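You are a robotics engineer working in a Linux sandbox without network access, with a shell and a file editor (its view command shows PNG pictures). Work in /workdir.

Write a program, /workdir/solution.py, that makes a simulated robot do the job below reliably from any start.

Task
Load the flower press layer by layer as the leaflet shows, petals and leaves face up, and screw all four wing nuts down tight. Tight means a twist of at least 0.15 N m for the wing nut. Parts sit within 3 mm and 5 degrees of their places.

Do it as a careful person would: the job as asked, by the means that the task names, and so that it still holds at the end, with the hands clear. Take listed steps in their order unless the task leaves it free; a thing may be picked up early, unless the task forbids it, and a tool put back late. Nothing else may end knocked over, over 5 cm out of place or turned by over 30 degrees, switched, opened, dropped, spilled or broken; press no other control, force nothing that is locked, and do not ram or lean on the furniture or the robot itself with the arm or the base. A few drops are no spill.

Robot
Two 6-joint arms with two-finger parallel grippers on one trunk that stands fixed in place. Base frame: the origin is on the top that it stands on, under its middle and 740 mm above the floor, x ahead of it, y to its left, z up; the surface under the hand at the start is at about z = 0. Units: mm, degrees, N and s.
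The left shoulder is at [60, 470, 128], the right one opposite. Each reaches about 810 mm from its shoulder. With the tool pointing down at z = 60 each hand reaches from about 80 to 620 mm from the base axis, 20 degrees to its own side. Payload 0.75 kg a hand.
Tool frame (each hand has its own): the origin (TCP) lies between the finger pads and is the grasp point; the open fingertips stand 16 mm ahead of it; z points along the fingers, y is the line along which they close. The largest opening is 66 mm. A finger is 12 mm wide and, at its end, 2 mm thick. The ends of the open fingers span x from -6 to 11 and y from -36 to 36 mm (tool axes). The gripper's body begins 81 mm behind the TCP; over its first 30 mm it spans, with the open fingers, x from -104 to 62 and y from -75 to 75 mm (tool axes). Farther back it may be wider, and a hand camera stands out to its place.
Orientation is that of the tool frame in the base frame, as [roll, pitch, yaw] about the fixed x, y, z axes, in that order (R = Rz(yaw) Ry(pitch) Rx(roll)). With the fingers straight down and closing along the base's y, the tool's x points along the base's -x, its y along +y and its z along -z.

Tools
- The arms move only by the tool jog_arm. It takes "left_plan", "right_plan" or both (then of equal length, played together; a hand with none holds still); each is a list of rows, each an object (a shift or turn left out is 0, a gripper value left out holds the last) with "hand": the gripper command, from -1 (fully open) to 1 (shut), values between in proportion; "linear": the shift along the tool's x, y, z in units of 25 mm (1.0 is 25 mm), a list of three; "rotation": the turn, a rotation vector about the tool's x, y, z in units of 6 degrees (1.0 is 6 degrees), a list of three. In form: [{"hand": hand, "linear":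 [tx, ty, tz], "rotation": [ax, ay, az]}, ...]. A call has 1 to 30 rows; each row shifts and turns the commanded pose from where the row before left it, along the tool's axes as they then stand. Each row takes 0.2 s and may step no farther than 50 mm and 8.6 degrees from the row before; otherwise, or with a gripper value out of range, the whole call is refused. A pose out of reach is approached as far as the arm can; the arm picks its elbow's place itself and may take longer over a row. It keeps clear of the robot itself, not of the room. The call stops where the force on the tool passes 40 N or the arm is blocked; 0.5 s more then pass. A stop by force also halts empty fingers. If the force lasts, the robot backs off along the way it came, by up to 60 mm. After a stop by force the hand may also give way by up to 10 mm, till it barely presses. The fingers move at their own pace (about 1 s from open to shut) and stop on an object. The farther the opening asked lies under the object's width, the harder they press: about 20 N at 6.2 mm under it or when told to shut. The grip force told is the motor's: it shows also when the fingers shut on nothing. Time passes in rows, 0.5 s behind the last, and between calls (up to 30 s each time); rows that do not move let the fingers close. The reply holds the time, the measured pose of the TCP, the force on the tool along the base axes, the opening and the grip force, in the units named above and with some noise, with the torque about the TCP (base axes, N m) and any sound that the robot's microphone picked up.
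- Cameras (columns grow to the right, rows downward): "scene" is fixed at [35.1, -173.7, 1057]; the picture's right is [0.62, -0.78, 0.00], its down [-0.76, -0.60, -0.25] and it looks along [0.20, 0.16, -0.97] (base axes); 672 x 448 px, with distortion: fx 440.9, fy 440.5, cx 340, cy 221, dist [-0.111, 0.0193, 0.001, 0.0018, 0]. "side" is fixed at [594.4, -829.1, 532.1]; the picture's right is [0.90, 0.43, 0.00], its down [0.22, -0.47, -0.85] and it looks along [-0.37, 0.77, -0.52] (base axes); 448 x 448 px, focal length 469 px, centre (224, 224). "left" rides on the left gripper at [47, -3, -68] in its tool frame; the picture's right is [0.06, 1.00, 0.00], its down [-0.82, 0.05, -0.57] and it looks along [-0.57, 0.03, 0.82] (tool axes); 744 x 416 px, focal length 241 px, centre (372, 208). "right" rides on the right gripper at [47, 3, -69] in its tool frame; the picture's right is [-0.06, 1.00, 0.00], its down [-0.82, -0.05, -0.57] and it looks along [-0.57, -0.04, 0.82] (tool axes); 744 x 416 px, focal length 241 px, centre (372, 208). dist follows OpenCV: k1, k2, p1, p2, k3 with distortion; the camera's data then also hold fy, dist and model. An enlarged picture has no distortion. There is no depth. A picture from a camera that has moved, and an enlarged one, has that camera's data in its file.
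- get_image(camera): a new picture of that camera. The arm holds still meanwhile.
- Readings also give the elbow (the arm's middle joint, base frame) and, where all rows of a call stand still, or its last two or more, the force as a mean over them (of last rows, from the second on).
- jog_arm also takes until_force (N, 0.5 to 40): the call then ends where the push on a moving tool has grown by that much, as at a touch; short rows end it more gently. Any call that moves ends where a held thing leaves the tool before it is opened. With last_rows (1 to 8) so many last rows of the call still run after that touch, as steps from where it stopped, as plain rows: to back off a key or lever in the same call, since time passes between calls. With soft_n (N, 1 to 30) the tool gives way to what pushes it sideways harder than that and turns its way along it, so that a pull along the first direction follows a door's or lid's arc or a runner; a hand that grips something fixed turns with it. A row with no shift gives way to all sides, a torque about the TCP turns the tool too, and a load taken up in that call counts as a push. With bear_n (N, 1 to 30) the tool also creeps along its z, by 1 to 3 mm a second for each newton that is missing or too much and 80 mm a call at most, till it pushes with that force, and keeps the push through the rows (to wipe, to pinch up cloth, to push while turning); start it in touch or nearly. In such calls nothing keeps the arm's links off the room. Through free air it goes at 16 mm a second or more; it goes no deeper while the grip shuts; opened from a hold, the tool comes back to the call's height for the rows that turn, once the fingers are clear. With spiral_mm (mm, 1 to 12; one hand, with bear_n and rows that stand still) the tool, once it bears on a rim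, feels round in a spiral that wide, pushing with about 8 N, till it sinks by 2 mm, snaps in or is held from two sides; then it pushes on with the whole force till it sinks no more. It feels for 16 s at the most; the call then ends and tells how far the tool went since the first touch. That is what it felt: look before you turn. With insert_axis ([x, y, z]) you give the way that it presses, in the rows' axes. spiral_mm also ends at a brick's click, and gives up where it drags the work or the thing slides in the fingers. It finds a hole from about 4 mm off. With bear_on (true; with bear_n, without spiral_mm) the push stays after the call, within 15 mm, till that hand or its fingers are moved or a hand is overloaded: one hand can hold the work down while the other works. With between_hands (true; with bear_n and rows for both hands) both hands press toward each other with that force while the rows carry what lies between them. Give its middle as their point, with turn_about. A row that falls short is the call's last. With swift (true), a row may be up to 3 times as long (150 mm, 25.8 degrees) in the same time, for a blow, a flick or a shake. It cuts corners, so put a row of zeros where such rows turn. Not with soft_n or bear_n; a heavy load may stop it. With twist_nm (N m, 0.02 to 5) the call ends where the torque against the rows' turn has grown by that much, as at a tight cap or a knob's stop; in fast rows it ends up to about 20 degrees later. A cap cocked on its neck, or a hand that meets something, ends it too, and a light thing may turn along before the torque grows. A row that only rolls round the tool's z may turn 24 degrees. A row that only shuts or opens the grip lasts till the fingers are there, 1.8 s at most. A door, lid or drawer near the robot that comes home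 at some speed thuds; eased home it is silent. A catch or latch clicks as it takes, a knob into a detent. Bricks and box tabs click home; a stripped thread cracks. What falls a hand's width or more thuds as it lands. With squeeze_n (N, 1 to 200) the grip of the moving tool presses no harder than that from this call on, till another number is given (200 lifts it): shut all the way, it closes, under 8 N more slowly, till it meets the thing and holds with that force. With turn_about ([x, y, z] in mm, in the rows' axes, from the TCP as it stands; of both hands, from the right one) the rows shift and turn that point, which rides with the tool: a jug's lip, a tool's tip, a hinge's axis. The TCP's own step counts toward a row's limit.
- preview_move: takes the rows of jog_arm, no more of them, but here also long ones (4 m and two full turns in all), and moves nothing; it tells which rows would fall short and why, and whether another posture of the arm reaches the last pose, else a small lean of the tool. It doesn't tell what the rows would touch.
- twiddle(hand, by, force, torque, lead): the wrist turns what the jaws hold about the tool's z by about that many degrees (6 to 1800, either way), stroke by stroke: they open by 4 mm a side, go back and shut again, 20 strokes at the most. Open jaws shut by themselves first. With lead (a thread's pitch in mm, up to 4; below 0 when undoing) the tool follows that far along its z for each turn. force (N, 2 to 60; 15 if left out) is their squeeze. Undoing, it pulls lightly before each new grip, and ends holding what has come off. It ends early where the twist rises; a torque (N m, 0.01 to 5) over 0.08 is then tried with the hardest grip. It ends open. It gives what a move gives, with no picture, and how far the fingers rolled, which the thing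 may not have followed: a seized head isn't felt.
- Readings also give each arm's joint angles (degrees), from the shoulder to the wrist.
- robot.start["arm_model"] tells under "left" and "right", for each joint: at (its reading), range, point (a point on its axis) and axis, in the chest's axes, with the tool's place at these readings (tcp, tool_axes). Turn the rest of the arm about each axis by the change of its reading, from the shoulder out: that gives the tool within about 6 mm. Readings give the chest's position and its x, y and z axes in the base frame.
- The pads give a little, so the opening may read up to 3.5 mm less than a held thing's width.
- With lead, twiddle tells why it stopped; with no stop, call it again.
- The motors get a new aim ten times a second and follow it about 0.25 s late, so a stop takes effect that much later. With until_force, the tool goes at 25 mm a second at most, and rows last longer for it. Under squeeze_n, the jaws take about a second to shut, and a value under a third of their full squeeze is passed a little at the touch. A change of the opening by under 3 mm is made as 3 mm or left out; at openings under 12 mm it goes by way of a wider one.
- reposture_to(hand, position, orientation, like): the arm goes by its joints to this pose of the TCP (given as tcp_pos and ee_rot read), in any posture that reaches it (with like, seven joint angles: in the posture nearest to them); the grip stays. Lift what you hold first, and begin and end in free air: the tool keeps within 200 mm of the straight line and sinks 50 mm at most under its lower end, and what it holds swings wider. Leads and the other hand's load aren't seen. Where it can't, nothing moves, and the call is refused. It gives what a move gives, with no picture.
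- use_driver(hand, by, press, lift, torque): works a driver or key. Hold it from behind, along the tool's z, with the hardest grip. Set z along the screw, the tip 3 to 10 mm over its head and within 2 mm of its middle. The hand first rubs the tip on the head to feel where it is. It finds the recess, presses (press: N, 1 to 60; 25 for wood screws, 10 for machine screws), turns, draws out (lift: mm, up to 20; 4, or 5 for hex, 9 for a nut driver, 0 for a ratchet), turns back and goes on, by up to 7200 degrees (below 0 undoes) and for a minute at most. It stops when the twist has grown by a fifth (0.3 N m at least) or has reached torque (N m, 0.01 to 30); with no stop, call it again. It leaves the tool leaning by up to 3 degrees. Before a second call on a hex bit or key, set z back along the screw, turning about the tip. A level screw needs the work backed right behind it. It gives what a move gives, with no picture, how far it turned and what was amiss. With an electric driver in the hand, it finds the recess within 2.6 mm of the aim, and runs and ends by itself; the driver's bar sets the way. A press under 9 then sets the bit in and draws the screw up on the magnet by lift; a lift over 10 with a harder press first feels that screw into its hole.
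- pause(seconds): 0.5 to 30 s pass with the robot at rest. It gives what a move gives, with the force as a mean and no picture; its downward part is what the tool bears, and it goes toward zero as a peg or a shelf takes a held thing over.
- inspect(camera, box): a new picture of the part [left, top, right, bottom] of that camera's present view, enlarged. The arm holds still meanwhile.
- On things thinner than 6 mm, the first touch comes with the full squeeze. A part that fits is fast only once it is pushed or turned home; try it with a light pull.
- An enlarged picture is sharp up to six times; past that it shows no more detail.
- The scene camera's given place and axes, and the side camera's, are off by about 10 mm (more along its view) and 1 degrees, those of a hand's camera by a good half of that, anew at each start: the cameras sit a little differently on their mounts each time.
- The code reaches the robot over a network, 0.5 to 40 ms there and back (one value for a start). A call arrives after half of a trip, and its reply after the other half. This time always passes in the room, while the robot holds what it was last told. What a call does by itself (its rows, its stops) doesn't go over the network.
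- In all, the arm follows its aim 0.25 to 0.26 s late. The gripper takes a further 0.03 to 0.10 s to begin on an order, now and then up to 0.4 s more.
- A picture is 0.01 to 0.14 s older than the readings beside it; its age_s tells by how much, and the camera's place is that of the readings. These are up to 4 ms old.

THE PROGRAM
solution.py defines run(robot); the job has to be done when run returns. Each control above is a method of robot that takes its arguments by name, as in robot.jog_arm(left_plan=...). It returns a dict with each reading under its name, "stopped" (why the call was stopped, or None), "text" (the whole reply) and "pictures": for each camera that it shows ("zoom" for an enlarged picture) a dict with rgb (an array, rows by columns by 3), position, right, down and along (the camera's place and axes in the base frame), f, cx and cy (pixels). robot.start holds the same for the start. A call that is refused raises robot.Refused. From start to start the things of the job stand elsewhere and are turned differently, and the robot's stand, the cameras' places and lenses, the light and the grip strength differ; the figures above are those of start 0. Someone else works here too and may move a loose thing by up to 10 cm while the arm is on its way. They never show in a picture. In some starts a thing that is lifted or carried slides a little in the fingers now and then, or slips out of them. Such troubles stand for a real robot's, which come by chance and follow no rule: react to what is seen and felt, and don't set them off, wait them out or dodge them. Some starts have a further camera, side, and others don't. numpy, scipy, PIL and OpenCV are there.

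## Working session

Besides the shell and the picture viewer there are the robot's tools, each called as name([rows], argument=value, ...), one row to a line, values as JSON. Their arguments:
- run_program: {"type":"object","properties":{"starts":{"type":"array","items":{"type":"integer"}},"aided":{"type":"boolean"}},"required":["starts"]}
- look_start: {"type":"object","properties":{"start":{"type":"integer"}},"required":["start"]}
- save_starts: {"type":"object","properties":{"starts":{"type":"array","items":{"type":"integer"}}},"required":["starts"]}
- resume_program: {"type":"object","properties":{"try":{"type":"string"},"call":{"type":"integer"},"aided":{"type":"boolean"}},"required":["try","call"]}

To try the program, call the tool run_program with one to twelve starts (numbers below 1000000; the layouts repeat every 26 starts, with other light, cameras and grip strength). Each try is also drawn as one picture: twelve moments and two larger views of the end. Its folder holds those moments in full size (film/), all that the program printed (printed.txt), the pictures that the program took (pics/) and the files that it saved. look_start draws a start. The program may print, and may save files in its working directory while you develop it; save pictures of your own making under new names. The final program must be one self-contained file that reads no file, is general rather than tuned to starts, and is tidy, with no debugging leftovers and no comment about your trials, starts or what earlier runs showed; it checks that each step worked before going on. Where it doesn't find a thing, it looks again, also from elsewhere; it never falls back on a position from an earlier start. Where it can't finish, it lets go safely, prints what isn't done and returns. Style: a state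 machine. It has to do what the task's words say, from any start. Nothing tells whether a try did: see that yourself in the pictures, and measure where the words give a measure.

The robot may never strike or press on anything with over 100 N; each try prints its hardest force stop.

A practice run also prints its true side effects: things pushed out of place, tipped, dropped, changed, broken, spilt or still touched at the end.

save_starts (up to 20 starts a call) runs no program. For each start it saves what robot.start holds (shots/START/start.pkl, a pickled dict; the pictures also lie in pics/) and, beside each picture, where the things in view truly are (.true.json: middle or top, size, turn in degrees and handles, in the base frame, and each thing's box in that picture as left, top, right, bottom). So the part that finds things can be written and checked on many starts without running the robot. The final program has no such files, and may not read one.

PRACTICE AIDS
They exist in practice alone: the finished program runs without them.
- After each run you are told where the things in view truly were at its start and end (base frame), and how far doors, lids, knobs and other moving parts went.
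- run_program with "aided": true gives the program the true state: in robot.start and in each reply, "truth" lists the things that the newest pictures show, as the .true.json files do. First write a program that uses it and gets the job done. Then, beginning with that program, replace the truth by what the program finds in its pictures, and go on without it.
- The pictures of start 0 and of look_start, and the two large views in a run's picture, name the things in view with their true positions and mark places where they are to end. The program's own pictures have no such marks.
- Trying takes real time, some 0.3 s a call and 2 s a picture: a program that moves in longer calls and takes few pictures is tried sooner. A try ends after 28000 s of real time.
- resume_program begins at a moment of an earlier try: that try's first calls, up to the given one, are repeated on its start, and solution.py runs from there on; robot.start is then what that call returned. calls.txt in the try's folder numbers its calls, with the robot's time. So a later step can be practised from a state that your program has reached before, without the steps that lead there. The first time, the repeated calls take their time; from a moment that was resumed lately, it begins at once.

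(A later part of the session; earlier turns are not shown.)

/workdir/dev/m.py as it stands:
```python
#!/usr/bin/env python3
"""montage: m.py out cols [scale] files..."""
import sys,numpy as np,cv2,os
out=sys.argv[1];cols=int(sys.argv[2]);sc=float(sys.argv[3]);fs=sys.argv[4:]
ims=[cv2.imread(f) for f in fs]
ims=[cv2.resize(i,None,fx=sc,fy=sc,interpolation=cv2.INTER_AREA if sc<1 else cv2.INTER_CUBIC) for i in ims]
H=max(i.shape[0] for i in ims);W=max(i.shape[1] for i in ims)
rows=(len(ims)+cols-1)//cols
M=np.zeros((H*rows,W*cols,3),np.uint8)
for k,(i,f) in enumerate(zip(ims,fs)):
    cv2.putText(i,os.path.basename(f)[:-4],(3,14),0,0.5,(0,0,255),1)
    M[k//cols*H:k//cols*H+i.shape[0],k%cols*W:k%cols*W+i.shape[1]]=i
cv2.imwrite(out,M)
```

```bash
cd /workdir; cat > dev/kin.py <<'E'
import numpy as np
from scipy.spatial.transform import Rotation as Rot
def rx(a): c,s=np.cos(np.radians(a)),np.sin(np.radians(a)); return np.array([[1,0,0],[0,c,-s],[0,s,c]])
def ry(a): c,s=np.cos(np.radians(a)),np.sin(np.radians(a)); return np.array([[c,0,s],[0,1,0],[-s,0,c]])
def rz(a): c,s=np.cos(np.radians(a)),np.sin(np.radians(a)); return np.array([[c,-s,0],[s,c,0],[0,0,1]])
def T_(R=None,p=(0,0,0)):
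    T=np.eye(4); T[:3,3]=p
    if R is not None: T[:3,:3]=R
    return T
def inv(T):
    R=T[:3,:3].T; return T_(R,-R@T[:3,3])
SG={'left':np.array([-1,1,1,-1,1,-1.]),'right':np.array([1,1,1,1,1,1.])}
SH={'left':np.array([60,470,128.1]),'right':np.array([60,-470,128.1])}
L3=199.8
def frames(h,q):
    a=np.asarray(q)*SG[h]
    R1=rz(a[0]); p=SH[h]
    R2=R1@ry(a[1]); pe=p+R2@[60,0,300]
    R3=R2@ry(a[2]-90); R4=R3@rx(a[3]); pw=pe+R3@[300,0,0]
    R5=R4@ry(a[4]); R6=R5@rx(a[5])
    pt=pw+R5@[L3,0,0]
    s=SG[h]
    axes=np.array([[0,0,s[0]],R1[:,1],R1[:,1],R3[:,0]*s[3],R4[:,1],R5[:,0]*s[5]])
    pts=np.array([p,p,pe,pw,pw,pw])
    return T_(R6@ry(90),pt),axes,pts
def fk(h,q): return frames(h,q)[0]
def jac(h,q):
    T,a,p=frames(h,q); return np.vstack([np.cross(a,T[:3,3]-p).T,a.T])
def ik(h,T,q0):
    q=np.array(q0,float)
    for i in range(30):
        Tq=fk(h,q); e=np.r_[T[:3,3]-Tq[:3,3],Rot.from_matrix(T[:3,:3]@Tq[:3,:3].T).as_rotvec()]
        d=np.degrees(np.linalg.solve(jac(h,q),e)); q+=d*min(1,20/max(1e-9,abs(d).max()))
        if abs(d).max()<1e-5: break
    return q
def pose_of(r,h): return T_(Rot.from_euler('xyz',r[h+'_ee_rot'],degrees=True).as_matrix(),r[h+'_tcp_pos'])
def q_of(r,h): return np.delete(np.array(r[h+'_joint angles']),2)
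def cam_of(p): return T_(np.c_[p['right'],p['down'],p['along']],p['position'])
E
cat > t1.py <<'E'
import sys; sys.path.insert(0,'dev')
from kin import *
import pickle
np.set_printoptions(precision=2,suppress=True,linewidth=200)
for s in range(0,26,3):
    d=pickle.load(open(f'shots/{s}/start.pkl','rb'))
    for h in('left','right'):
        m=d['arm_model'][h]; q=np.delete(m['at'],2)
        T=fk(h,q); Tr=pose_of(d,h)
        C=inv(Tr)@cam_of(d['pictures'][h])
        print(s,h,m['point'][1],d['chest position'],T[:3,3]-Tr[:3,3],Rot.from_matrix(T[:3,:3].T@Tr[:3,:3]).as_rotvec(degrees=True),abs(frames(h,q)[1]-np.delete(m['axis'],2,0)).max().round(3),'cam',C[:3,3],Rot.from_matrix(C[:3,:3]).as_euler('ZYX',degrees=True))
E
python3 t1.py
```

```text
0 left [60.0, 470.0, 0.0] [0.1, 0.1, 128.1] [ 0.07 -0.44 -0.31] [ 0.   -0.06 -0.04] 0.0 cam [ 47.18  -3.36 -67.87] [ 86.56   0.04 -35.08]
0 right [60.0, -470.0, 0.0] [0.1, 0.1, 128.1] [0.25 0.45 0.13] [-0.04 -0.08  0.06] 0.0 cam [ 47.47   2.25 -68.4 ] [ 93.44  -0.   -35.07]
3 left [60.0, 470.0, 0.0] [0.0, -0.1, 128.1] [ 0.01 -0.29 -0.05] [-0.01 -0.06 -0.06] 0.0 cam [ 47.49  -3.12 -67.75] [ 86.58   0.   -35.15]
3 right [60.0, -470.0, 0.0] [0.0, -0.1, 128.1] [0.46 0.22 0.11] [ 0.03 -0.04  0.09] 0.0 cam [ 48.13   2.15 -68.24] [ 93.4    0.05 -35.16]
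6 left [60.0, 470.0, 0.0] [0.0, 0.1, 128.1] [ 0.13 -0.2  -0.02] [ 0.03 -0.07 -0.07] 0.0 cam [ 47.3   -2.33 -67.84] [ 86.6   -0.06 -35.15]
6 right [60.0, -470.0, 0.0] [0.0, 0.1, 128.1] [ 0.2   0.51 -0.22] [ 0.   -0.09  0.08] 0.0 cam [ 46.84   4.11 -68.12] [ 93.39  -0.08 -35.14]
9 left [60.0, 470.0, 0.0] [0.1, 0.0, 127.8] [ 0.28 -0.06 -0.02] [ 0.04 -0.07 -0.07] 0.0 cam [ 47.19  -2.93 -67.84] [ 86.62  -0.01 -35.07]
9 right [60.0, -470.0, 0.0] [0.1, 0.0, 127.8] [ 0.23  0.46 -0.06] [ 0.   -0.02  0.06] 0.0 cam [ 48.28   2.64 -68.02] [ 93.42  -0.04 -35.13]
12 left [60.0, 470.0, 0.0] [-0.2, -0.0, 127.8] [ 0.3  -0.15 -0.07] [ 0.03 -0.09 -0.05] 0.0 cam [ 46.69  -2.59 -67.72] [ 86.53   0.06 -34.92]
12 right [60.0, -470.0, 0.0] [-0.2, -0.0, 127.8] [ 0.09  0.34 -0.47] [ 0.01 -0.01  0.09] 0.0 cam [ 46.09   3.41 -68.16] [ 93.33   0.03 -35.01]
15 left [60.0, 470.0, 0.0] [-0.2, 0.1, 128.0] [ 0.03 -0.15 -0.12] [ 0.03 -0.01 -0.05] 0.0 cam [ 47.19  -2.91 -67.85] [ 86.62  -0.09 -35.13]
15 right [60.0, -470.0, 0.0] [-0.2, 0.1, 128.0] [ 0.34  0.43 -0.13] [-0.05  0.    0.07] 0.0 cam [ 48.4    1.98 -67.42] [ 93.43  -0.14 -35.14]
18 left [60.0, 470.0, 0.0] [-0.0, -0.3, 128.1] [ 0.29 -0.29 -0.1 ] [ 0.05 -0.04  0.  ] 0.0 cam [ 47.09  -3.31 -67.86] [ 86.55   0.05 -35.17]
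18 right [60.0, -470.0, 0.0] [-0.0, -0.3, 128.1] [ 0.15  0.49 -0.44] [ 0.04 -0.02  0.05] 0.0 cam [ 47.88   2.72 -67.92] [ 93.44   0.07 -35.18]
21 left [60.0, 470.0, 0.0] [0.1, -0.0, 128.0] [ 0.1  -0.29 -0.12] [-0.05 -0.05 -0.05] 0.0 cam [ 46.89  -3.2  -67.66] [ 86.52  -0.07 -35.14]
21 right [60.0, -470.0, 0.0] [0.1, -0.0, 128.0] [ 0.29  0.26 -0.1 ] [ 0.03 -0.05  0.08] 0.0 cam [ 47.73   1.47 -68.14] [ 93.35   0.   -35.15]
24 left [60.0, 470.0, 0.0] [-0.0, 0.1, 127.9] [ 0.16 -0.18 -0.16] [-0.04 -0.03  0.01] 0.0 cam [ 46.89  -3.13 -67.65] [ 86.58   0.   -35.05]
24 right [60.0, -470.0, 0.0] [-0.0, 0.1, 127.9] [ 0.19  0.53 -0.06] [-0.01 -0.    0.05] 0.0 cam [ 46.99   1.73 -68.12] [ 93.49   0.04 -35.08]
```

```bash
cd /workdir; cat > dev/bot1.py <<'E'
import cv2, time, pickle
def down(yaw=0,tilt=0,roll=0): return rz(yaw)@ry(-tilt)@rx(roll)@np.diag([-1.,1,-1])
class Bot:
    def __init__(s,robot):
        s.r=robot; s.st=dict(robot.start); s.grip={'left':-1,'right':-1}
        s.cmd={h:pose_of(s.st,h) for h in ('left','right')}; s.log=[]; s.n=0
    def note(s,kind,r,**k):
        s.st.update(r)
        e={a:b for a,b in s.st.items() if a not in('pictures','text','arm_model')}
        e.update(kind=kind,cmd={h:s.cmd[h].copy() for h in s.cmd},**k)
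        if kind=='pic':
            p=list(r['pictures'].values())[0]; e['pic']={a:b for a,b in p.items() if a!='rgb'}
            s.n+=1; e['file']=f'i{s.n:03d}.png'; cv2.imwrite(e['file'],p['rgb'][...,::-1])
        s.log.append(e); return r
    def save(s): pickle.dump(s.log,open('log.pkl','wb'))
    def rows_to(s,h,Ts):
        out=[]
        for T in Ts:
            D=inv(s.cmd[h])@T
            out.append({'hand':s.grip[h],'linear':[float(x) for x in D[:3,3]/25],'rotation':[float(x) for x in Rot.from_matrix(D[:3,:3]).as_rotvec(degrees=True)/6]})
            s.cmd[h]=T.copy()
        return out
    def play(s,h,Ts,**k):
        for i in range(0,len(Ts),30):
            r=s.note('jog',s.r.jog_arm(**{h+'_plan':s.rows_to(h,Ts[i:i+30])},**k),hand=h)
            if r['stopped']: print('STOP',r['stopped']); break
        return r
    def line(s,h,T,step=30,ang=8):
        T0=s.cmd[h]; rv=Rot.from_matrix(T0[:3,:3].T@T[:3,:3]).as_rotvec(degrees=True)
        n=int(max(1,np.ceil(np.linalg.norm(T[:3,3]-T0[:3,3])/step),np.ceil(np.linalg.norm(rv)/ang)))
        return [T_(T0[:3,:3]@Rot.from_rotvec(rv*u,degrees=True).as_matrix(),T0[:3,3]*(1-u)+T[:3,3]*u) for u in np.arange(1,n+1)/n]
    def go(s,h,p,R=None,step=30,**k):
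        T=p if R is None else T_(R,p)
        return s.play(h,s.line(h,T,step),**k)
    def gap(s,h,g,n=5,**k):
        s.grip[h]=1-2*g/66
        return s.play(h,[s.cmd[h]]*n,**k)
    def pic(s,cam,box=None,tag=''):
        r=s.r.get_image(camera=cam) if box is None else s.r.inspect(camera=cam,box=[float(x) for x in box])
        s.note('pic',r,cam=cam,tag=tag); return list(r['pictures'].values())[0]
def truth(b,name): return [t for t in b.st['truth'] if t['name']==name]
def proj(p,X):
    c=(np.atleast_2d(X)-p['position'])@np.c_[p['right'],p['down'],p['along']]
    return c[:,:2]/c[:,2:]*p['f']+[p['cx'],p['cy']]
E
cat dev/kin.py dev/bot1.py > solution.py; cat >> solution.py <<'E'
def run(robot):
    b=Bot(robot); rng=np.random.default_rng(1)
    base=truth(b,'press base')[0]; c=np.array(base['centre']); c[2]=30
    park={'left':T_(down(-20),[300,380,280]),'right':T_(down(20),[300,-400,280])}
    CAM={h:inv(pose_of(b.st,h))@cam_of(robot.start['pictures'][h]) for h in park}
    for h in park: b.go(h,park[h])
    b.pic('scene')
    for h in('right','left'):
        for g in (66,45,25,10,0):
            b.gap(h,g,7); b.pic(h,tag='finger')
            b.pic(h,[272,100,472,212],tag='finger')
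        b.gap(h,66,7)
        n=0
        while n<24:
            R=down(rng.uniform(-100,100),rng.uniform(-30,25),rng.uniform(-20,20)); d=rng.uniform(200,300)
            ray=CAM[h]@np.r_[np.array([0,-115/240.7,1])/np.hypot(115/240.7,1)*d,1]
            T=T_(R,c-R@ray[:3])
            if T[2,3]<125 or T[0,3]>450 or T[0,3]<170: continue
            q=ik(h,T,q_of(b.st,h))
            if np.linalg.norm(fk(h,q)[:3,3]-T[:3,3])>1 or q[2]<12 or q[4]>120 or abs(q[5])>165 or abs(q[3])>100: continue
            n+=1
            b.go(h,T); b.note('pause',robot.pause(seconds=0.5)); p=b.pic(h,tag='full')
            b.pic(h,[372-165,0,372+165,185],tag='zoom')
        b.go(h,park[h])
    b.save()
E
```

```text
(no output)
```

run_program(starts=[0,8,9], aided=true)

```text
start 0: the program ran to its end; ended at 210 s after 229 calls; force stops 0; side effects: none; picture: runs/006_start0/film.png
truly, at the start (base frame, mm): press base middle [299.0, -99.0, 37.0], turned -4.0 degrees; press card middle [181.0, 56.0, 18.0], turned 9.0 degrees; blotter middle [338.0, 177.0, 17.0], turned 9.0 degrees; press card middle [165.0, 144.0, 18.0], turned 11.0 degrees; blotter middle [305.0, 354.0, 17.0], turned 12.0 degrees; press card middle [148.0, 233.0, 18.0], turned 12.0 degrees; blotter middle [354.0, 88.0, 17.0], turned 12.0 degrees; press card middle [132.0, 321.0, 18.0], turned 9.0 degrees; press pad middle [321.0, 265.0, 19.0], turned 11.0 degrees; top board middle [465.0, -259.0, 19.0], turned -82.0 degrees; collar middle [464.0, -47.0, 5.0], turned -123.0 degrees; collar middle [186.0, -185.0, 5.0], turned -80.0 degrees; collar middle [292.0, -318.0, 5.0], turned -16.0 degrees; collar middle [274.0, -276.0, 5.0], turned -7.0 degrees; wing nut middle [129.0,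 -61.0, 7.0], turned 88.0 degrees; wing nut middle [191.0, -244.0, 7.0], turned -99.0 degrees
truly, at the end (base frame, mm): press base middle [299.0, -99.0, 37.0], turned -4.0 degrees; press card middle [181.0, 56.0, 18.0], turned 9.0 degrees; blotter middle [338.0, 177.0, 17.0], turned 9.0 degrees; press card middle [165.0, 144.0, 18.0], turned 11.0 degrees; blotter middle [305.0, 354.0, 17.0], turned 12.0 degrees; press card middle [148.0, 233.0, 18.0], turned 12.0 degrees; blotter middle [354.0, 88.0, 17.0], turned 12.0 degrees; press card middle [132.0, 321.0, 18.0], turned 9.0 degrees; press pad middle [321.0, 265.0, 19.0], turned 11.0 degrees; top board middle [465.0, -259.0, 19.0], turned -82.0 degrees; collar middle [464.0, -47.0, 5.0], turned -123.0 degrees; collar middle [186.0, -185.0, 5.0], turned -80.0 degrees; collar middle [292.0, -318.0, 5.0], turned -16.0 degrees; collar middle [274.0, -276.0, 5.0], turned -7.0 degrees; wing nut middle [129.0, -61.0, 7.0], turned 88.0 degrees; wing nut middle [191.0, -244.0, 7.0], turned -99.0 degrees

start 8: the program ran to its end; ended at 219 s after 229 calls; force stops 0; side effects: none; picture: runs/006_start8/film.png
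truly, at the start (base frame, mm): press base middle [286.0, -48.0, 37.0], turned -14.0 degrees; press card middle [259.0, 142.0, 18.0], turned 0.0 degrees; blotter middle [432.0, 237.0, 17.0], turned 0.0 degrees; press card middle [256.0, 232.0, 18.0], turned 2.0 degrees; blotter middle [427.0, 417.0, 17.0], turned 3.0 degrees; press card middle [253.0, 322.0, 18.0], turned 3.0 degrees; blotter middle [435.0, 147.0, 17.0], turned 3.0 degrees; press card middle [251.0, 412.0, 18.0], turned 0.0 degrees; press pad middle [429.0, 327.0, 19.0], turned 2.0 degrees; top board middle [541.0, -328.0, 19.0], turned 137.0 degrees; collar middle [479.0, 22.0, 5.0], turned -23.0 degrees; collar middle [396.0, -289.0, 5.0], turned -84.0 degrees; collar middle [244.0, -176.0, 5.0], turned 137.0 degrees; collar middle [367.0, -250.0, 5.0], turned 50.0 degrees; wing nut middle [303.0, -144.0, 7.0], turned 99.0 degrees; wing nut middle [277.0, -239.0, 7.0], turned 60.0 degrees
truly, at the end (base frame, mm): press base middle [286.0, -48.0, 37.0], turned -14.0 degrees; press card middle [259.0, 142.0, 18.0], turned 0.0 degrees; blotter middle [432.0, 237.0, 17.0], turned 0.0 degrees; press card middle [256.0, 232.0, 18.0], turned 2.0 degrees; blotter middle [427.0, 417.0, 17.0], turned 3.0 degrees; press card middle [253.0, 322.0, 18.0], turned 3.0 degrees; blotter middle [435.0, 147.0, 17.0], turned 3.0 degrees; press card middle [251.0, 412.0, 18.0], turned 0.0 degrees; press pad middle [429.0, 327.0, 19.0], turned 2.0 degrees; top board middle [541.0, -328.0, 19.0], turned 137.0 degrees; collar middle [479.0, 22.0, 5.0], turned -23.0 degrees; collar middle [396.0, -289.0, 5.0], turned -84.0 degrees; collar middle [244.0, -176.0, 5.0], turned 137.0 degrees; collar middle [367.0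, -250.0, 5.0], turned 50.0 degrees; wing nut middle [303.0, -144.0, 7.0], turned 99.0 degrees; wing nut middle [277.0, -239.0, 7.0], turned 60.0 degrees

start 9: the program ran to its end; ended at 215 s after 229 calls; force stops 0; side effects: none; picture: runs/006_start9/film.png
truly, at the start (base frame, mm): press base middle [279.0, -42.0, 37.0], turned 86.0 degrees; press card middle [237.0, 100.0, 18.0], turned 7.0 degrees; blotter middle [398.0, 215.0, 17.0], turned 7.0 degrees; press card middle [224.0, 189.0, 18.0], turned 8.0 degrees; blotter middle [372.0, 393.0, 17.0], turned 10.0 degrees; press card middle [211.0, 278.0, 18.0], turned 10.0 degrees; blotter middle [411.0, 125.0, 17.0], turned 10.0 degrees; press card middle [198.0, 367.0, 18.0], turned 7.0 degrees; press pad middle [385.0, 304.0, 19.0], turned 8.0 degrees; top board middle [456.0, -251.0, 19.0], turned -74.0 degrees; collar middle [96.0, -283.0, 5.0], turned 150.0 degrees; collar middle [418.0, 23.0, 5.0], turned -57.0 degrees; collar middle [269.0, -362.0, 5.0], turned -107.0 degrees; collar middle [485.0, -392.0, 5.0], turned 99.0 degrees; wing nut middle [438.0, -73.0, 7.0], turned 159.0 degrees; wing nut middle [339.0, -213.0, 7.0], turned -79.0 degrees
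truly, at the end (base frame, mm): press base middle [279.0, -42.0, 37.0], turned 86.0 degrees; press card middle [237.0, 100.0, 18.0], turned 7.0 degrees; blotter middle [398.0, 215.0, 17.0], turned 7.0 degrees; press card middle [224.0, 189.0, 18.0], turned 8.0 degrees; blotter middle [372.0, 393.0, 17.0], turned 10.0 degrees; press card middle [211.0, 278.0, 18.0], turned 10.0 degrees; blotter middle [411.0, 125.0, 17.0], turned 10.0 degrees; press card middle [198.0, 367.0, 18.0], turned 7.0 degrees; press pad middle [385.0, 304.0, 19.0], turned 8.0 degrees; top board middle [456.0, -251.0, 19.0], turned -74.0 degrees; collar middle [96.0, -283.0, 5.0], turned 150.0 degrees; collar middle [418.0, 23.0, 5.0], turned -57.0 degrees; collar middle [269.0, -362.0, 5.0], turned -107.0 degrees; collar middle [485.0, -392.0, 5.0], turned 99.0 degrees; wing nut middle [438.0, -73.0, 7.0], turned 159.0 degrees; wing nut middle [339.0, -213.0, 7.0], turned -79.0 degrees
```

```bash
cd /workdir; ls runs; d=$(ls -d runs/*start0 | tail -1); cat $d/printed.txt; ls $d | head -20; cd $d; python3 /workdir/dev/m.py /workdir/v/a.png 3 0.85 i002.png i003.png i005.png i008.png i009.png i011.png i013.png i015.png i017.png i019.png i021.png i023.png
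```

```text
002_start1
004_start0
005_start0
006_start0
006_start8
006_start9
calls.txt
film
film.png
i001.png
i002.png
i003.png
i004.png
i005.png
i006.png
i007.png
i008.png
i009.png
i010.png
i011.png
i012.png
i013.png
i014.png
i015.png
i016.png
i017.png
```

View /workdir/v/a.png

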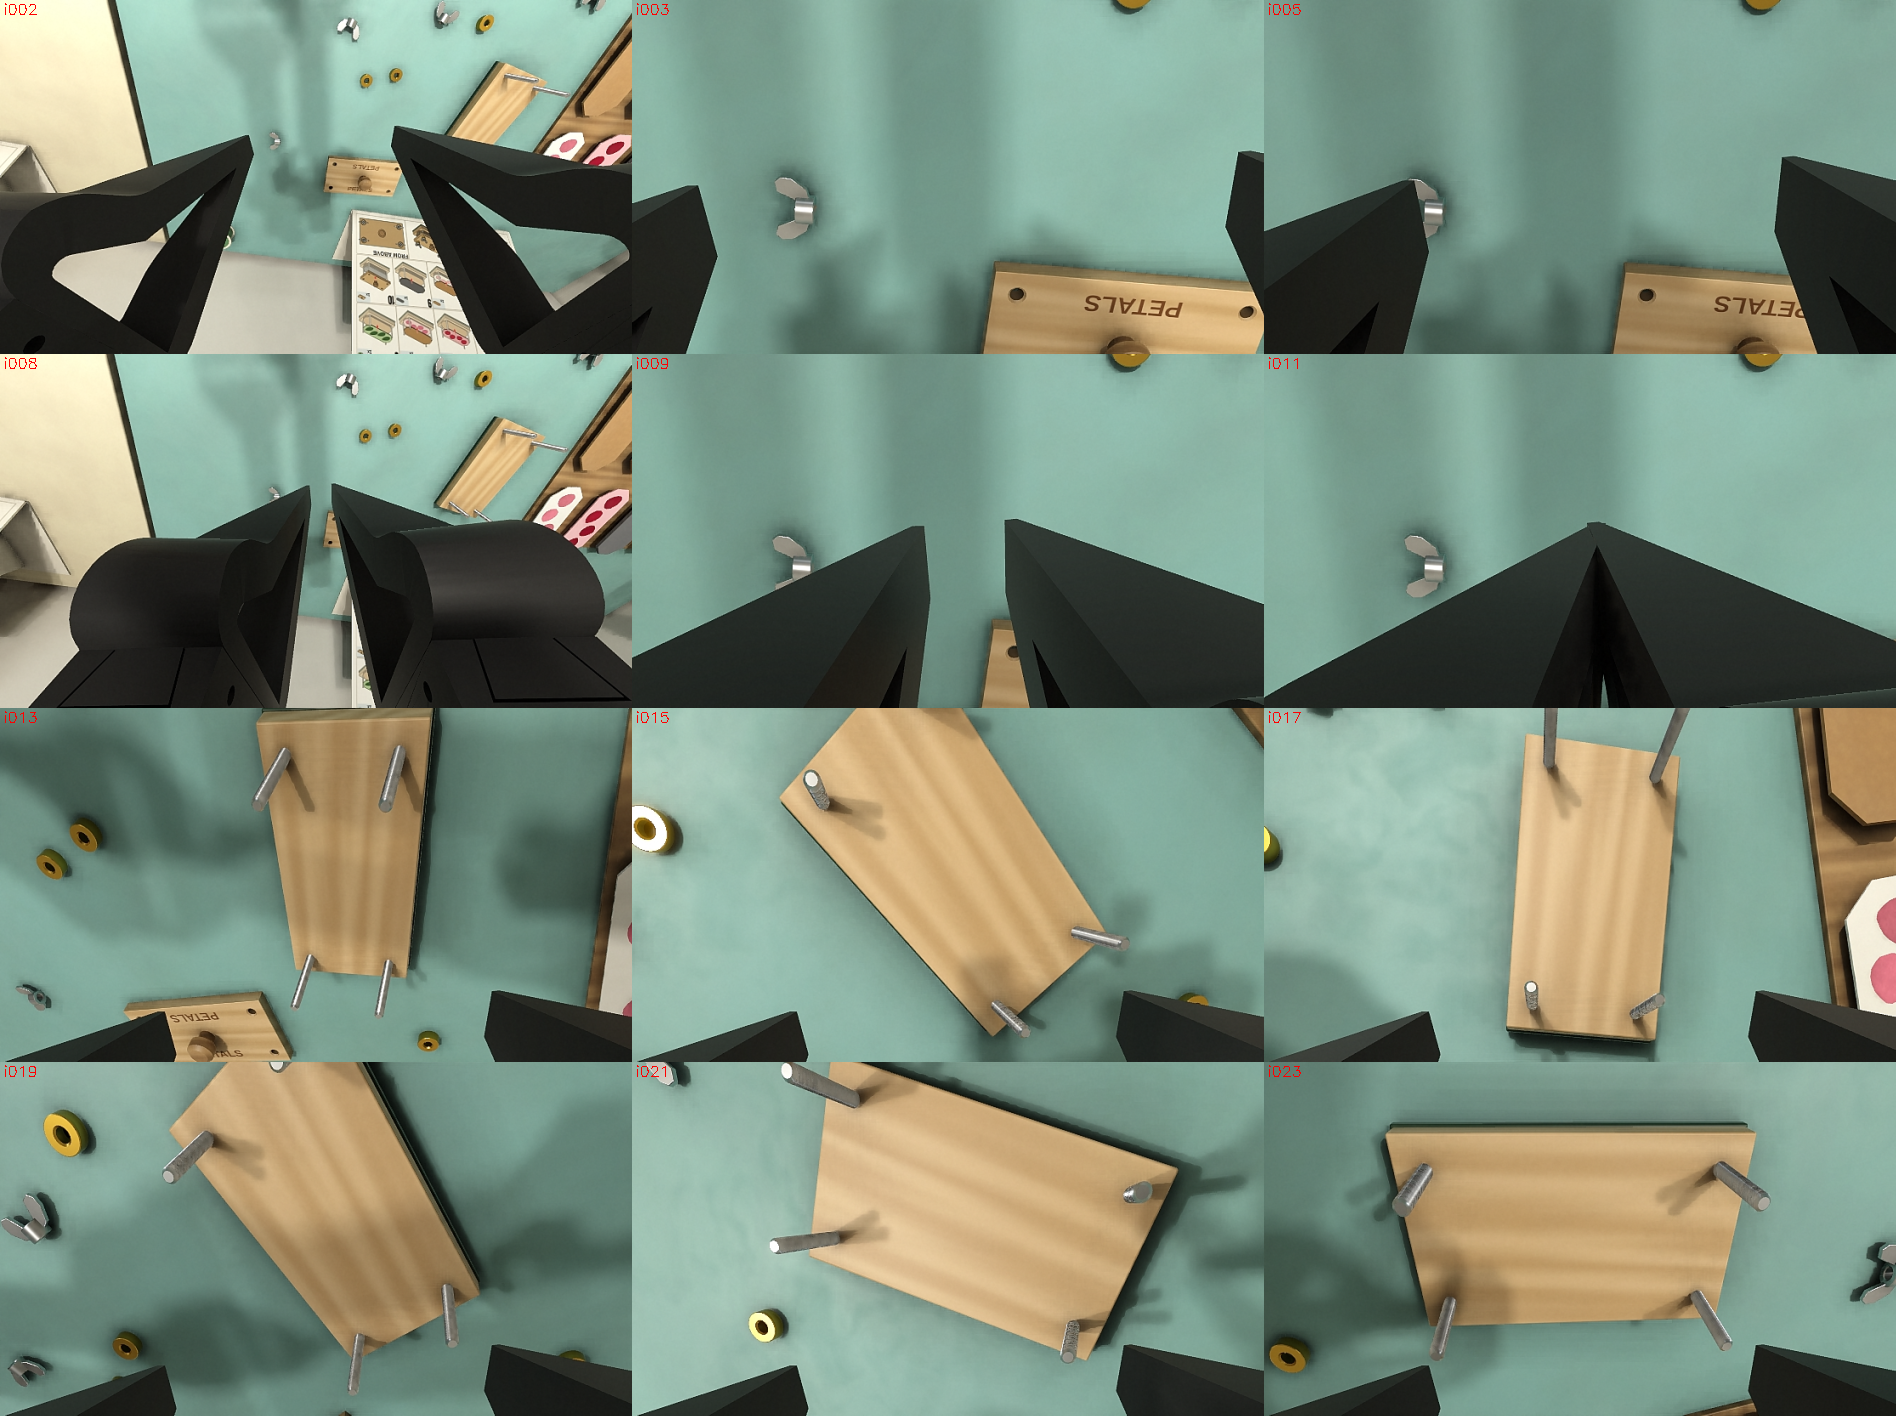

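```bash
cd /workdir; cat > dev/vis0.py <<'E'
import numpy as np, cv2, pickle
from kin import *
def load(run):
    L=pickle.load(open(run+'/log.pkl','rb'))
    for e in L:
        if e['kind']=='pic': e['path']=run+'/'+e['file']
    return L
def rgb(e): return cv2.imread(e['path'])[...,::-1].astype(np.float32)
def prj(K,Xc): return Xc[:,:2]/Xc[:,2:]*K['f']+[K['cx']-.5,K['cy']-.5]
def app(T,X): return np.asarray(X)@T[:3,:3].T+T[:3,3]
def expm(x): return T_(Rot.from_rotvec(x[3:]).as_matrix(),x[:3])
def logm(T): return np.r_[T[:3,3],Rot.from_matrix(T[:3,:3]).as_rotvec()]
class Prism:
    def __init__(s,poly,z0,z1,c=(0,0)):
        s.P=np.array(poly,float)+c; s.z0,s.z1=z0,z1
        d=np.roll(s.P,-1,0)-s.P; n=np.c_[d[:,1],-d[:,0]]/np.linalg.norm(d,axis=1)[:,None]
        s.n=n
        s.N=np.vstack([np.c_[n,0*n[:,0]],[0,0,1],[0,0,-1]]); s.D=np.r_[(n*s.P).sum(1),z1,-z0]
    def hides(s,eye,X,m=0.3):
        a=s.N@eye-(s.D-m); b=X@s.N.T-(s.D-m)
        with np.errstate(all='ignore'): t=a/(a-b)
        lo=np.where((a>0)&(b<=0),t,0).max(1); hi=np.where((a<=0)&(b>0),t,1).min(1)
        return (lo<hi)&~((a>0)&(b>0)).any(1)
def rect(a,b): return [(a,-b),(a,b),(-a,b),(-a,-b)]
def circ(r,n=16): t=np.arange(n)*2*np.pi/n; return np.c_[r*np.cos(t),r*np.sin(t)]
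def seg(a,b,n,out,m=0.04):
    a,b=np.array(a,float),np.array(b,float); u=np.linspace(m,1-m,n)[:,None]
    X=a+(b-a)*u; return np.c_[X,np.tile((b-a)/np.linalg.norm(b-a),(n,1)),np.tile(out,(n,1))]
def stud_sides(eye,c,r,z0,z1,n):
    d=eye[:2]-c; L=np.linalg.norm(d); d=d/L; k=min(r/L,.99); p=np.array([-d[1],d[0]])
    out=[]
    for s in(1,-1):
        o=d*k+s*p*np.sqrt(1-k*k); out.append(seg([*(c+o*r),z0],[*(c+o*r),z1],n,[*o,0],0))
    return np.vstack(out)
def ring(c,r,z,n,sg=1):
    t=np.arange(n)*2*np.pi/n; o=np.c_[np.cos(t),np.sin(t),0*t]
    return np.c_[o*r+[*c,z],-o[:,1],o[:,0],0*t,o*sg]
def normals(K,T,E):
    Xc=app(T,E[:,:3]); uv=prj(K,Xc); t=prj(K,Xc+E[:,3:6]@T[:3,:3].T*.1)-uv
    t/=np.linalg.norm(t,axis=1)[:,None]+1e-12; n=np.c_[t[:,1],-t[:,0]]
    o=prj(K,Xc+E[:,6:9]@T[:3,:3].T*.1)-uv; n*=np.where((o*n).sum(1)<0,-1,1)[:,None]
    return Xc,uv,n
def profiles(img,uv,n,reach,step=1.):
    s=np.arange(-reach,reach+1e-6,step); t=np.c_[-n[:,1],n[:,0]]; P=0
    for w in(-1.5,0,1.5):
        m=(uv+t*w)[:,None]+n[:,None]*s[None,:,None]
        P=P+cv2.remap(img,m.astype(np.float32),None,cv2.INTER_LINEAR,borderMode=cv2.BORDER_REPLICATE)
    return s,P/3
def peaks(G,s,thr,soft):
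    g=G[:,1:-1]; ok=(g>=G[:,:-2])&(g>G[:,2:])&(g>thr)
    sc=np.where(ok,g*np.exp(-.5*(s[1:-1]/soft)**2),0); k=sc.argmax(1)+1; i=np.arange(len(G))
    a,b,c=G[i,k-1],G[i,k],G[i,k+1]
    return s[k]+(s[1]-s[0])*.5*(a-c)/np.minimum(a-2*b+c,-1e-9),sc.max(1)>0
def jacob(K,T,Xo,n):
    Xc=app(T,Xo); g=K['f']*np.c_[n/Xc[:,2:],-(n*Xc[:,:2]).sum(1)/Xc[:,2]**2]@T[:3,:3]
    return np.c_[g,np.cross(Xo,g)]
E
cat > t2.py <<'E'
import sys; sys.path.insert(0,'dev')
from vis0 import *
np.set_printoptions(precision=2,suppress=True,linewidth=200)
G0=dict(a=75,b=41,zt=19,zb=5,sx=63,sy=29,r=3,top=73,ch=.8,rt=2.3)
def model(eye,g,studs=True):
    a,b=g['a'],g['b']; P=Prism(rect(a,b),g['zb'],g['zt']); E=[];kind=[]
    for i in range(4):
        p,q=P.P[i],P.P[(i+1)%4]; front=P.n[i]@(eye[:2]-p)>0
        z=g['zb'] if front else g['zt']; n=40 if i%2 else 24
        E.append(seg([*p,z],[*q,z],n,[*P.n[i],0])); kind+=[0]*n
        E.append(seg([*p,g['zt']],[*q,g['zt']],n,[*P.n[i],0])); kind+=[2 if P.n[i]@(eye[:2]-p)>25 else -1]*n
    S=[]
    for c in rect(g['sx'],g['sy']):
        c=np.array(c,float); S.append(Prism(circ(g['r']),g['zt'],g['top']-1,c))
        far=np.linalg.norm(eye[:2]-c)>10
        E.append(stud_sides(eye,c,g['r'],g['zt']+2,g['top']-3,12)); kind+=[1 if far else -1]*24
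        R=ring(c,g['r'],g['top']-g['ch'],24); E.append(R); kind+=list(np.where(R[:,6:8]@(eye[:2]-c)/np.linalg.norm(eye[:2]-c)<-.3,1,-1))
        R=ring(c,g['r'],g['zt'],24); E.append(R); kind+=list(np.where(R[:,6:8]@(eye[:2]-c)/np.linalg.norm(eye[:2]-c)>.3,1,-1))
    E=np.vstack(E); kind=np.array(kind)
    for s in S: kind[s.hides(eye,E[:,:3],np.where(1,0.3,0))]=-1
    for s in S: kind[(kind!=1)&s.hides(eye,E[:,:3],-1.5)]=-1
    if not studs: kind[kind>0]=-1
    return E,kind
def measure(img,K,T,g,reach,studs):
    E,kind=model(inv(T)[:3,3],g,studs); Xc,uv,n=normals(K,T,E)
    H,W=img.shape[:2]; ok=(kind>=0)&(uv[:,0]>3)&(uv[:,0]<W-4)&(uv[:,1]>3)&(uv[:,1]<H-4)
    s,P=profiles(img,uv,n,reach,1 if reach>6 else .5); D=np.gradient(P,s,axis=1)
    warm=-(D[...,0]-D[...,1]*1.0); mag=np.linalg.norm(D,axis=2)
    if reach>8: Gr=warm; thr=4
    else: Gr=mag; thr=5
    d,f=peaks(Gr,s,thr,reach*.7)
    dark=P.max(2)[:,len(s)//2-2:len(s)//2+3].max(1)<60
    return E,kind,uv+n*d[:,None],n,ok&f&~dark
def fit(img,K,T,g,sched):
    for reach,studs in sched:
        E,kind,e,n,ok=measure(img,K,T,g,reach,studs)
        for it in range(6):
            r=((e-prj(K,app(T,E[:,:3])))*n).sum(1)[ok]; J=jacob(K,T,E[ok,:3],n[ok])
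            c=max(.7,reach*.8**(it*2)*.7); w=1/(1+(r/c)**2)**2
            lam=np.r_[[1/5**2]*3,[1/.03**2]*3]*(3 if reach>8 else .01)
            A=J.T@(J*w[:,None]); T=T@expm(np.linalg.solve(A+np.diag(lam),J.T@(w*r)))
    return T,(E,kind,e,n,ok),A,r
if __name__=='__main__':
  out=[]
  for run in sys.argv[1:]:
    L=load(run); ims=[]
    t=[x for x in L[0]['truth'] if x['name']=='press base'][0]; B=T_(rz(t['yaw']),[*t['centre'][:2],0])
    for e in L:
        if e.get('tag')!='zoom': continue
        img=cv2.GaussianBlur(rgb(e),(0,0),.7); K=e['pic']; T0=inv(cam_of(K))@B
        T,m,A,r=fit(img,K,T0,G0,[(80,0),(60,0),(40,0),(25,0),(12,0),(8,1),(5,1),(3,1)])
        print(e['file'],e['cam'],len(r),np.median(abs(r)).round(2),(abs(r)<1).mean().round(2),logm(T0@inv(T))*[1,1,1,57.3,57.3,57.3])
        out.append((run,e,T,(abs(r)<1).mean(),len(r)))
        im=cv2.imread(e['path']); E,kind,_,_,ok=m
        for p,o in zip(prj(K,app(T,E[kind>=0,:3])),ok[kind>=0]): cv2.circle(im,tuple(np.round(p*16).astype(int)),16,(0,0,255) if o else (255,0,0),-1,cv2.LINE_AA,4)
        cv2.imwrite('v/f_'+run[-1]+e['file'],im)
  pickle.dump(out,open('v/fits.pkl','wb'))
E
python3 t2.py runs/006_start0 | head -50; cd v;  python3 /workdir/dev/m.py a.png 2 1 f_0i013.png f_0i015.png f_0i017.png f_0i019.png f_0i021.png f_0i023.png
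```

```text
i013.png right 203 0.4 0.64 [28.45  3.19  4.55  0.82 -6.29 -4.56]
i015.png right 204 0.29 0.77 [-6.48  9.45  2.03  1.25 -2.02  2.3 ]
i017.png right 250 0.41 0.77 [-3.01 10.23 -5.57  1.35 -2.09  1.46]
i019.png right 164 0.33 0.71 [28.69 -9.78 -5.42 -3.64 -7.49 -3.27]
i021.png right 240 0.3 0.79 [ 4.95  5.57 -1.42 -0.83 -3.72  0.71]
i023.png right 176 0.38 0.66 [ -5.52 -27.47 -16.34  -6.62   0.5    3.1 ]
i025.png right 150 0.29 0.79 [ 15.64 -19.96 -10.57  -7.46  -4.93  -2.05]
i027.png right 285 0.29 0.8 [-6.33  5.02 -3.08  1.37 -1.81  2.48]
i029.png right 225 0.25 0.75 [ 4.85  7.06  1.58 -0.78 -3.37  1.1 ]
i031.png right 203 0.52 0.68 [-15.51  14.61   2.72   3.67  -0.13   3.08]
i033.png right 247 0.19 0.79 [-9.62 -3.51 -6.17 -0.21  0.09  3.14]
i035.png right 212 0.46 0.76 [  9.59 -23.24 -13.63  -7.01  -3.41  -1.12]
i037.png right 142 0.32 0.73 [ 22.83 -26.91  -9.97  -8.99  -7.18  -1.5 ]
i039.png right 289 0.45 0.71 [-0.43  4.97 -4.35  0.6  -1.06  3.08]
i041.png right 281 0.31 0.77 [-1.34 13.    1.23  2.2  -2.3   1.46]
i043.png right 293 0.25 0.87 [-6.45  1.86 -1.63  1.5  -1.83  2.78]
i045.png right 239 0.38 0.77 [-6.22 -1.94 -5.85 -0.35 -0.04  3.01]
i047.png right 297 0.27 0.76 [-2.67  6.99 -3.04  1.77 -1.81  2.6 ]
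i049.png right 215 0.4 0.81 [-5.57  6.39 -3.65  1.39 -1.16  2.47]
i051.png right 193 0.31 0.77 [-6.44  8.98 -0.5   1.45 -1.49  2.12]
i053.png right 292 0.31 0.83 [ 3.73  1.7  -1.78 -2.03 -3.1   0.88]
i055.png right 274 0.23 0.86 [-9.79  4.11 -3.63  1.01 -0.25  2.74]
i057.png right 234 0.33 0.73 [-4.1   1.68 -4.47  0.7  -0.93  2.33]
i059.png right 248 0.46 0.8 [-3.46 -1.84 -3.7   0.18 -0.5   3.27]
i071.png left 152 0.13 0.81 [ 33.29 -27.14  -1.3   -7.53  -3.61  -2.03]
i073.png left 166 0.49 0.69 [11.37 -6.79 -2.6  -5.82 -1.35 -0.56]
i075.png left 187 0.28 0.72 [-9.71  2.86 -4.7  -2.23  2.37  3.52]
i077.png left 248 0.33 0.79 [ 9.75 -9.85  4.49 -3.18 -4.43 -1.3 ]
i079.png left 155 0.27 0.72 [ 18.09 -34.03  -6.12  -7.43  -1.14   0.96]
i081.png left 154 0.26 0.73 [-8.18 -1.35  3.86 -3.68  1.34  1.75]
i083.png left 135 0.17 0.87 [-7.66 -3.8   2.92 -4.43 -0.42  1.4 ]
i085.png left 211 0.3 0.73 [17.56 31.25 24.92  5.   -4.96 -1.92]
i087.png left 209 0.42 0.71 [ 13.69 -10.16   5.9   -3.56  -5.37  -1.66]
i089.png left 140 0.11 0.91 [-8.29 -1.59  6.09 -3.89  1.09  2.26]
i091.png left 203 0.31 0.73 [ -2.81 -34.16  -8.02  -8.29   3.57   0.95]
i093.png left 182 0.47 0.71 [ 2.5  -9.17 -0.34 -4.25 -3.19 -1.68]
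i095.png left 200 0.33 0.76 [  3.01 -43.29 -10.2   -9.2    1.94   1.31]
i097.png left 179 0.36 0.72 [-8.64  3.38 -0.4  -1.82  2.26  3.41]
i099.png left 183 0.32 0.71 [13.09 27.27 30.49  5.35 -5.01 -1.59]
i101.png left 160 0.17 0.85 [-0.93 -9.28  2.09 -4.26 -2.51  0.23]
i103.png left 237 0.25 0.75 [ 6.09 -9.35  5.23 -3.07 -3.72 -2.32]
i105.png left 178 0.3 0.7 [ 29.97 -32.06  -2.38  -8.33  -1.88  -2.67]
i107.png left 192 0.26 0.76 [ 11.85 -32.42  -8.37  -8.89   0.28  -0.23]
i109.png left 152 0.23 0.86 [-9.33 -5.14  2.09 -4.92 -0.07  2.01]
i111.png left 236 0.34 0.76 [  6.3  -11.35   1.43  -3.41  -3.23  -3.15]
i113.png left 198 0.32 0.78 [ 5.46 -7.49  9.29 -3.54 -2.86 -2.57]
i115.png left 154 0.25 0.79 [ 9.33 -4.23  8.62 -4.29 -1.74 -0.58]
i117.png left 247 0.41 0.68 [13.58 -6.05  2.99 -1.2  -5.3  -0.61]
```

View /workdir/v/a.png

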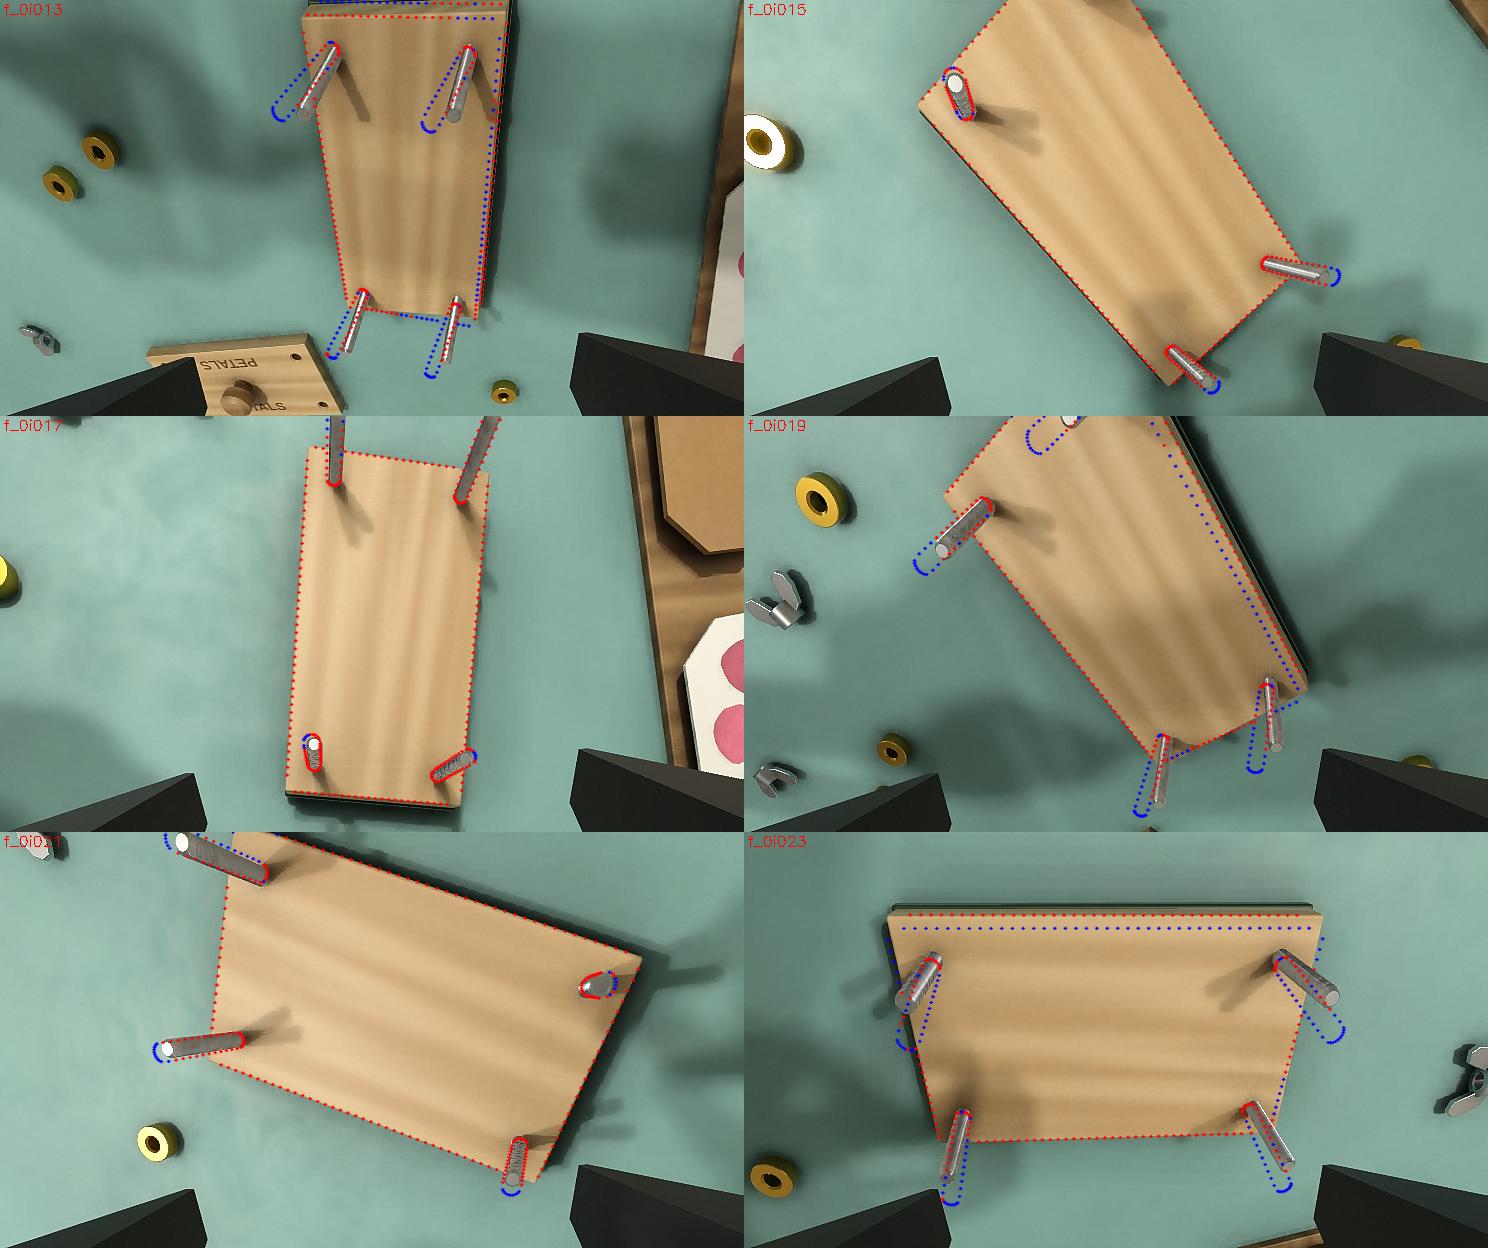

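```bash
cd /workdir; cat > t3.py <<'E'
from t2 import *
data=[]
for run in ['runs/006_start0','runs/006_start8','runs/006_start9']:
    L=load(run)
    t=[x for x in L[0]['truth'] if x['name']=='press base'][0]; B=T_(rz(t['yaw']),[*t['centre'][:2],0])
    for e in L:
        if e.get('tag')=='zoom': data.append([run,e,cv2.GaussianBlur(rgb(e),(0,0),.7),inv(cam_of(e['pic']))@B,None])
g=dict(G0,zt=23,zb=11)
names=['b','zt','zb','sx','sy','r']
for rnd in range(8):
    S=np.zeros((len(names),)*2); v=np.zeros(len(names)); good=0; inl=[]
    for d in data:
        run,e,img,T0,T=d; K=e['pic']
        if T is None or d[-1] is None: T,m,A,r=fit(img,K,T0,g,[(80,0),(60,0),(40,0),(25,0),(12,0),(8,1),(8,1),(5,1),(3,1)])
        else: T,m,A,r=fit(img,K,T,g,[(5,1),(3,1)])
        q=(abs(r)<1).sum()/max(1,(m[1]>=0).sum()*(m[4].mean()/max(1e-3,(m[1]>=0).mean()))); inl.append((abs(r)<.7).mean())
        d[4]=T if (abs(r)<1).mean()>.85 else None
        if (abs(r)<1).mean()<.8: continue
        good+=1
        E,kind,ee,n,ok=m; eye=inv(T)[:3,3]; u0=prj(K,app(T,E[:,:3]))
        Jg=np.array([((prj(K,app(T,model(eye,dict(g,**{k:g[k]+.01}))[0][:,:3]))-u0)*n).sum(1)[ok]/.01 for k in names]).T
        J=jacob(K,T,E[ok,:3],n[ok]); w=1/(1+(r/1.)**2)**2
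        Jp=Jg-J@np.linalg.solve(J.T@(J*w[:,None]),J.T@(Jg*w[:,None]))
        S+=Jp.T@(Jp*w[:,None]); v+=Jp.T@(w*r)
    dx=np.linalg.solve(S,v)
    for k,x in zip(names,dx): g[k]+=x*1.3
    print(rnd,good,np.mean(inl).round(3),{k:round(float(g[k]),2) for k in names})
pickle.dump([(d[0],d[1],d[3],d[4]) for d in data],open('v/fits.pkl','wb'))
E
time python3 t3.py
```

```text
0 47 0.69 {'b': 40.99, 'zt': 23.27, 'zb': 10.96, 'sx': 62.93, 'sy': 28.87, 'r': 2.98}
1 46 0.69 {'b': 40.98, 'zt': 22.97, 'zb': 10.45, 'sx': 62.75, 'sy': 28.71, 'r': 2.93}
2 49 0.694 {'b': 40.99, 'zt': 22.82, 'zb': 10.31, 'sx': 62.58, 'sy': 28.52, 'r': 2.9}
3 80 0.717 {'b': 40.97, 'zt': 22.65, 'zb': 9.86, 'sx': 62.39, 'sy': 28.31, 'r': 2.87}
4 106 0.765 {'b': 40.97, 'zt': 22.5, 'zb': 9.5, 'sx': 62.27, 'sy': 28.19, 'r': 2.87}
5 120 0.789 {'b': 40.96, 'zt': 22.37, 'zb': 9.21, 'sx': 62.21, 'sy': 28.12, 'r': 2.88}
6 119 0.796 {'b': 40.96, 'zt': 22.3, 'zb': 9.08, 'sx': 62.18, 'sy': 28.09, 'r': 2.88}
7 117 0.798 {'b': 40.96, 'zt': 22.27, 'zb': 9.04, 'sx': 62.16, 'sy': 28.08, 'r': 2.89}
real	1m7.987s
user	1m7.584s
sys	0m0.504s
```

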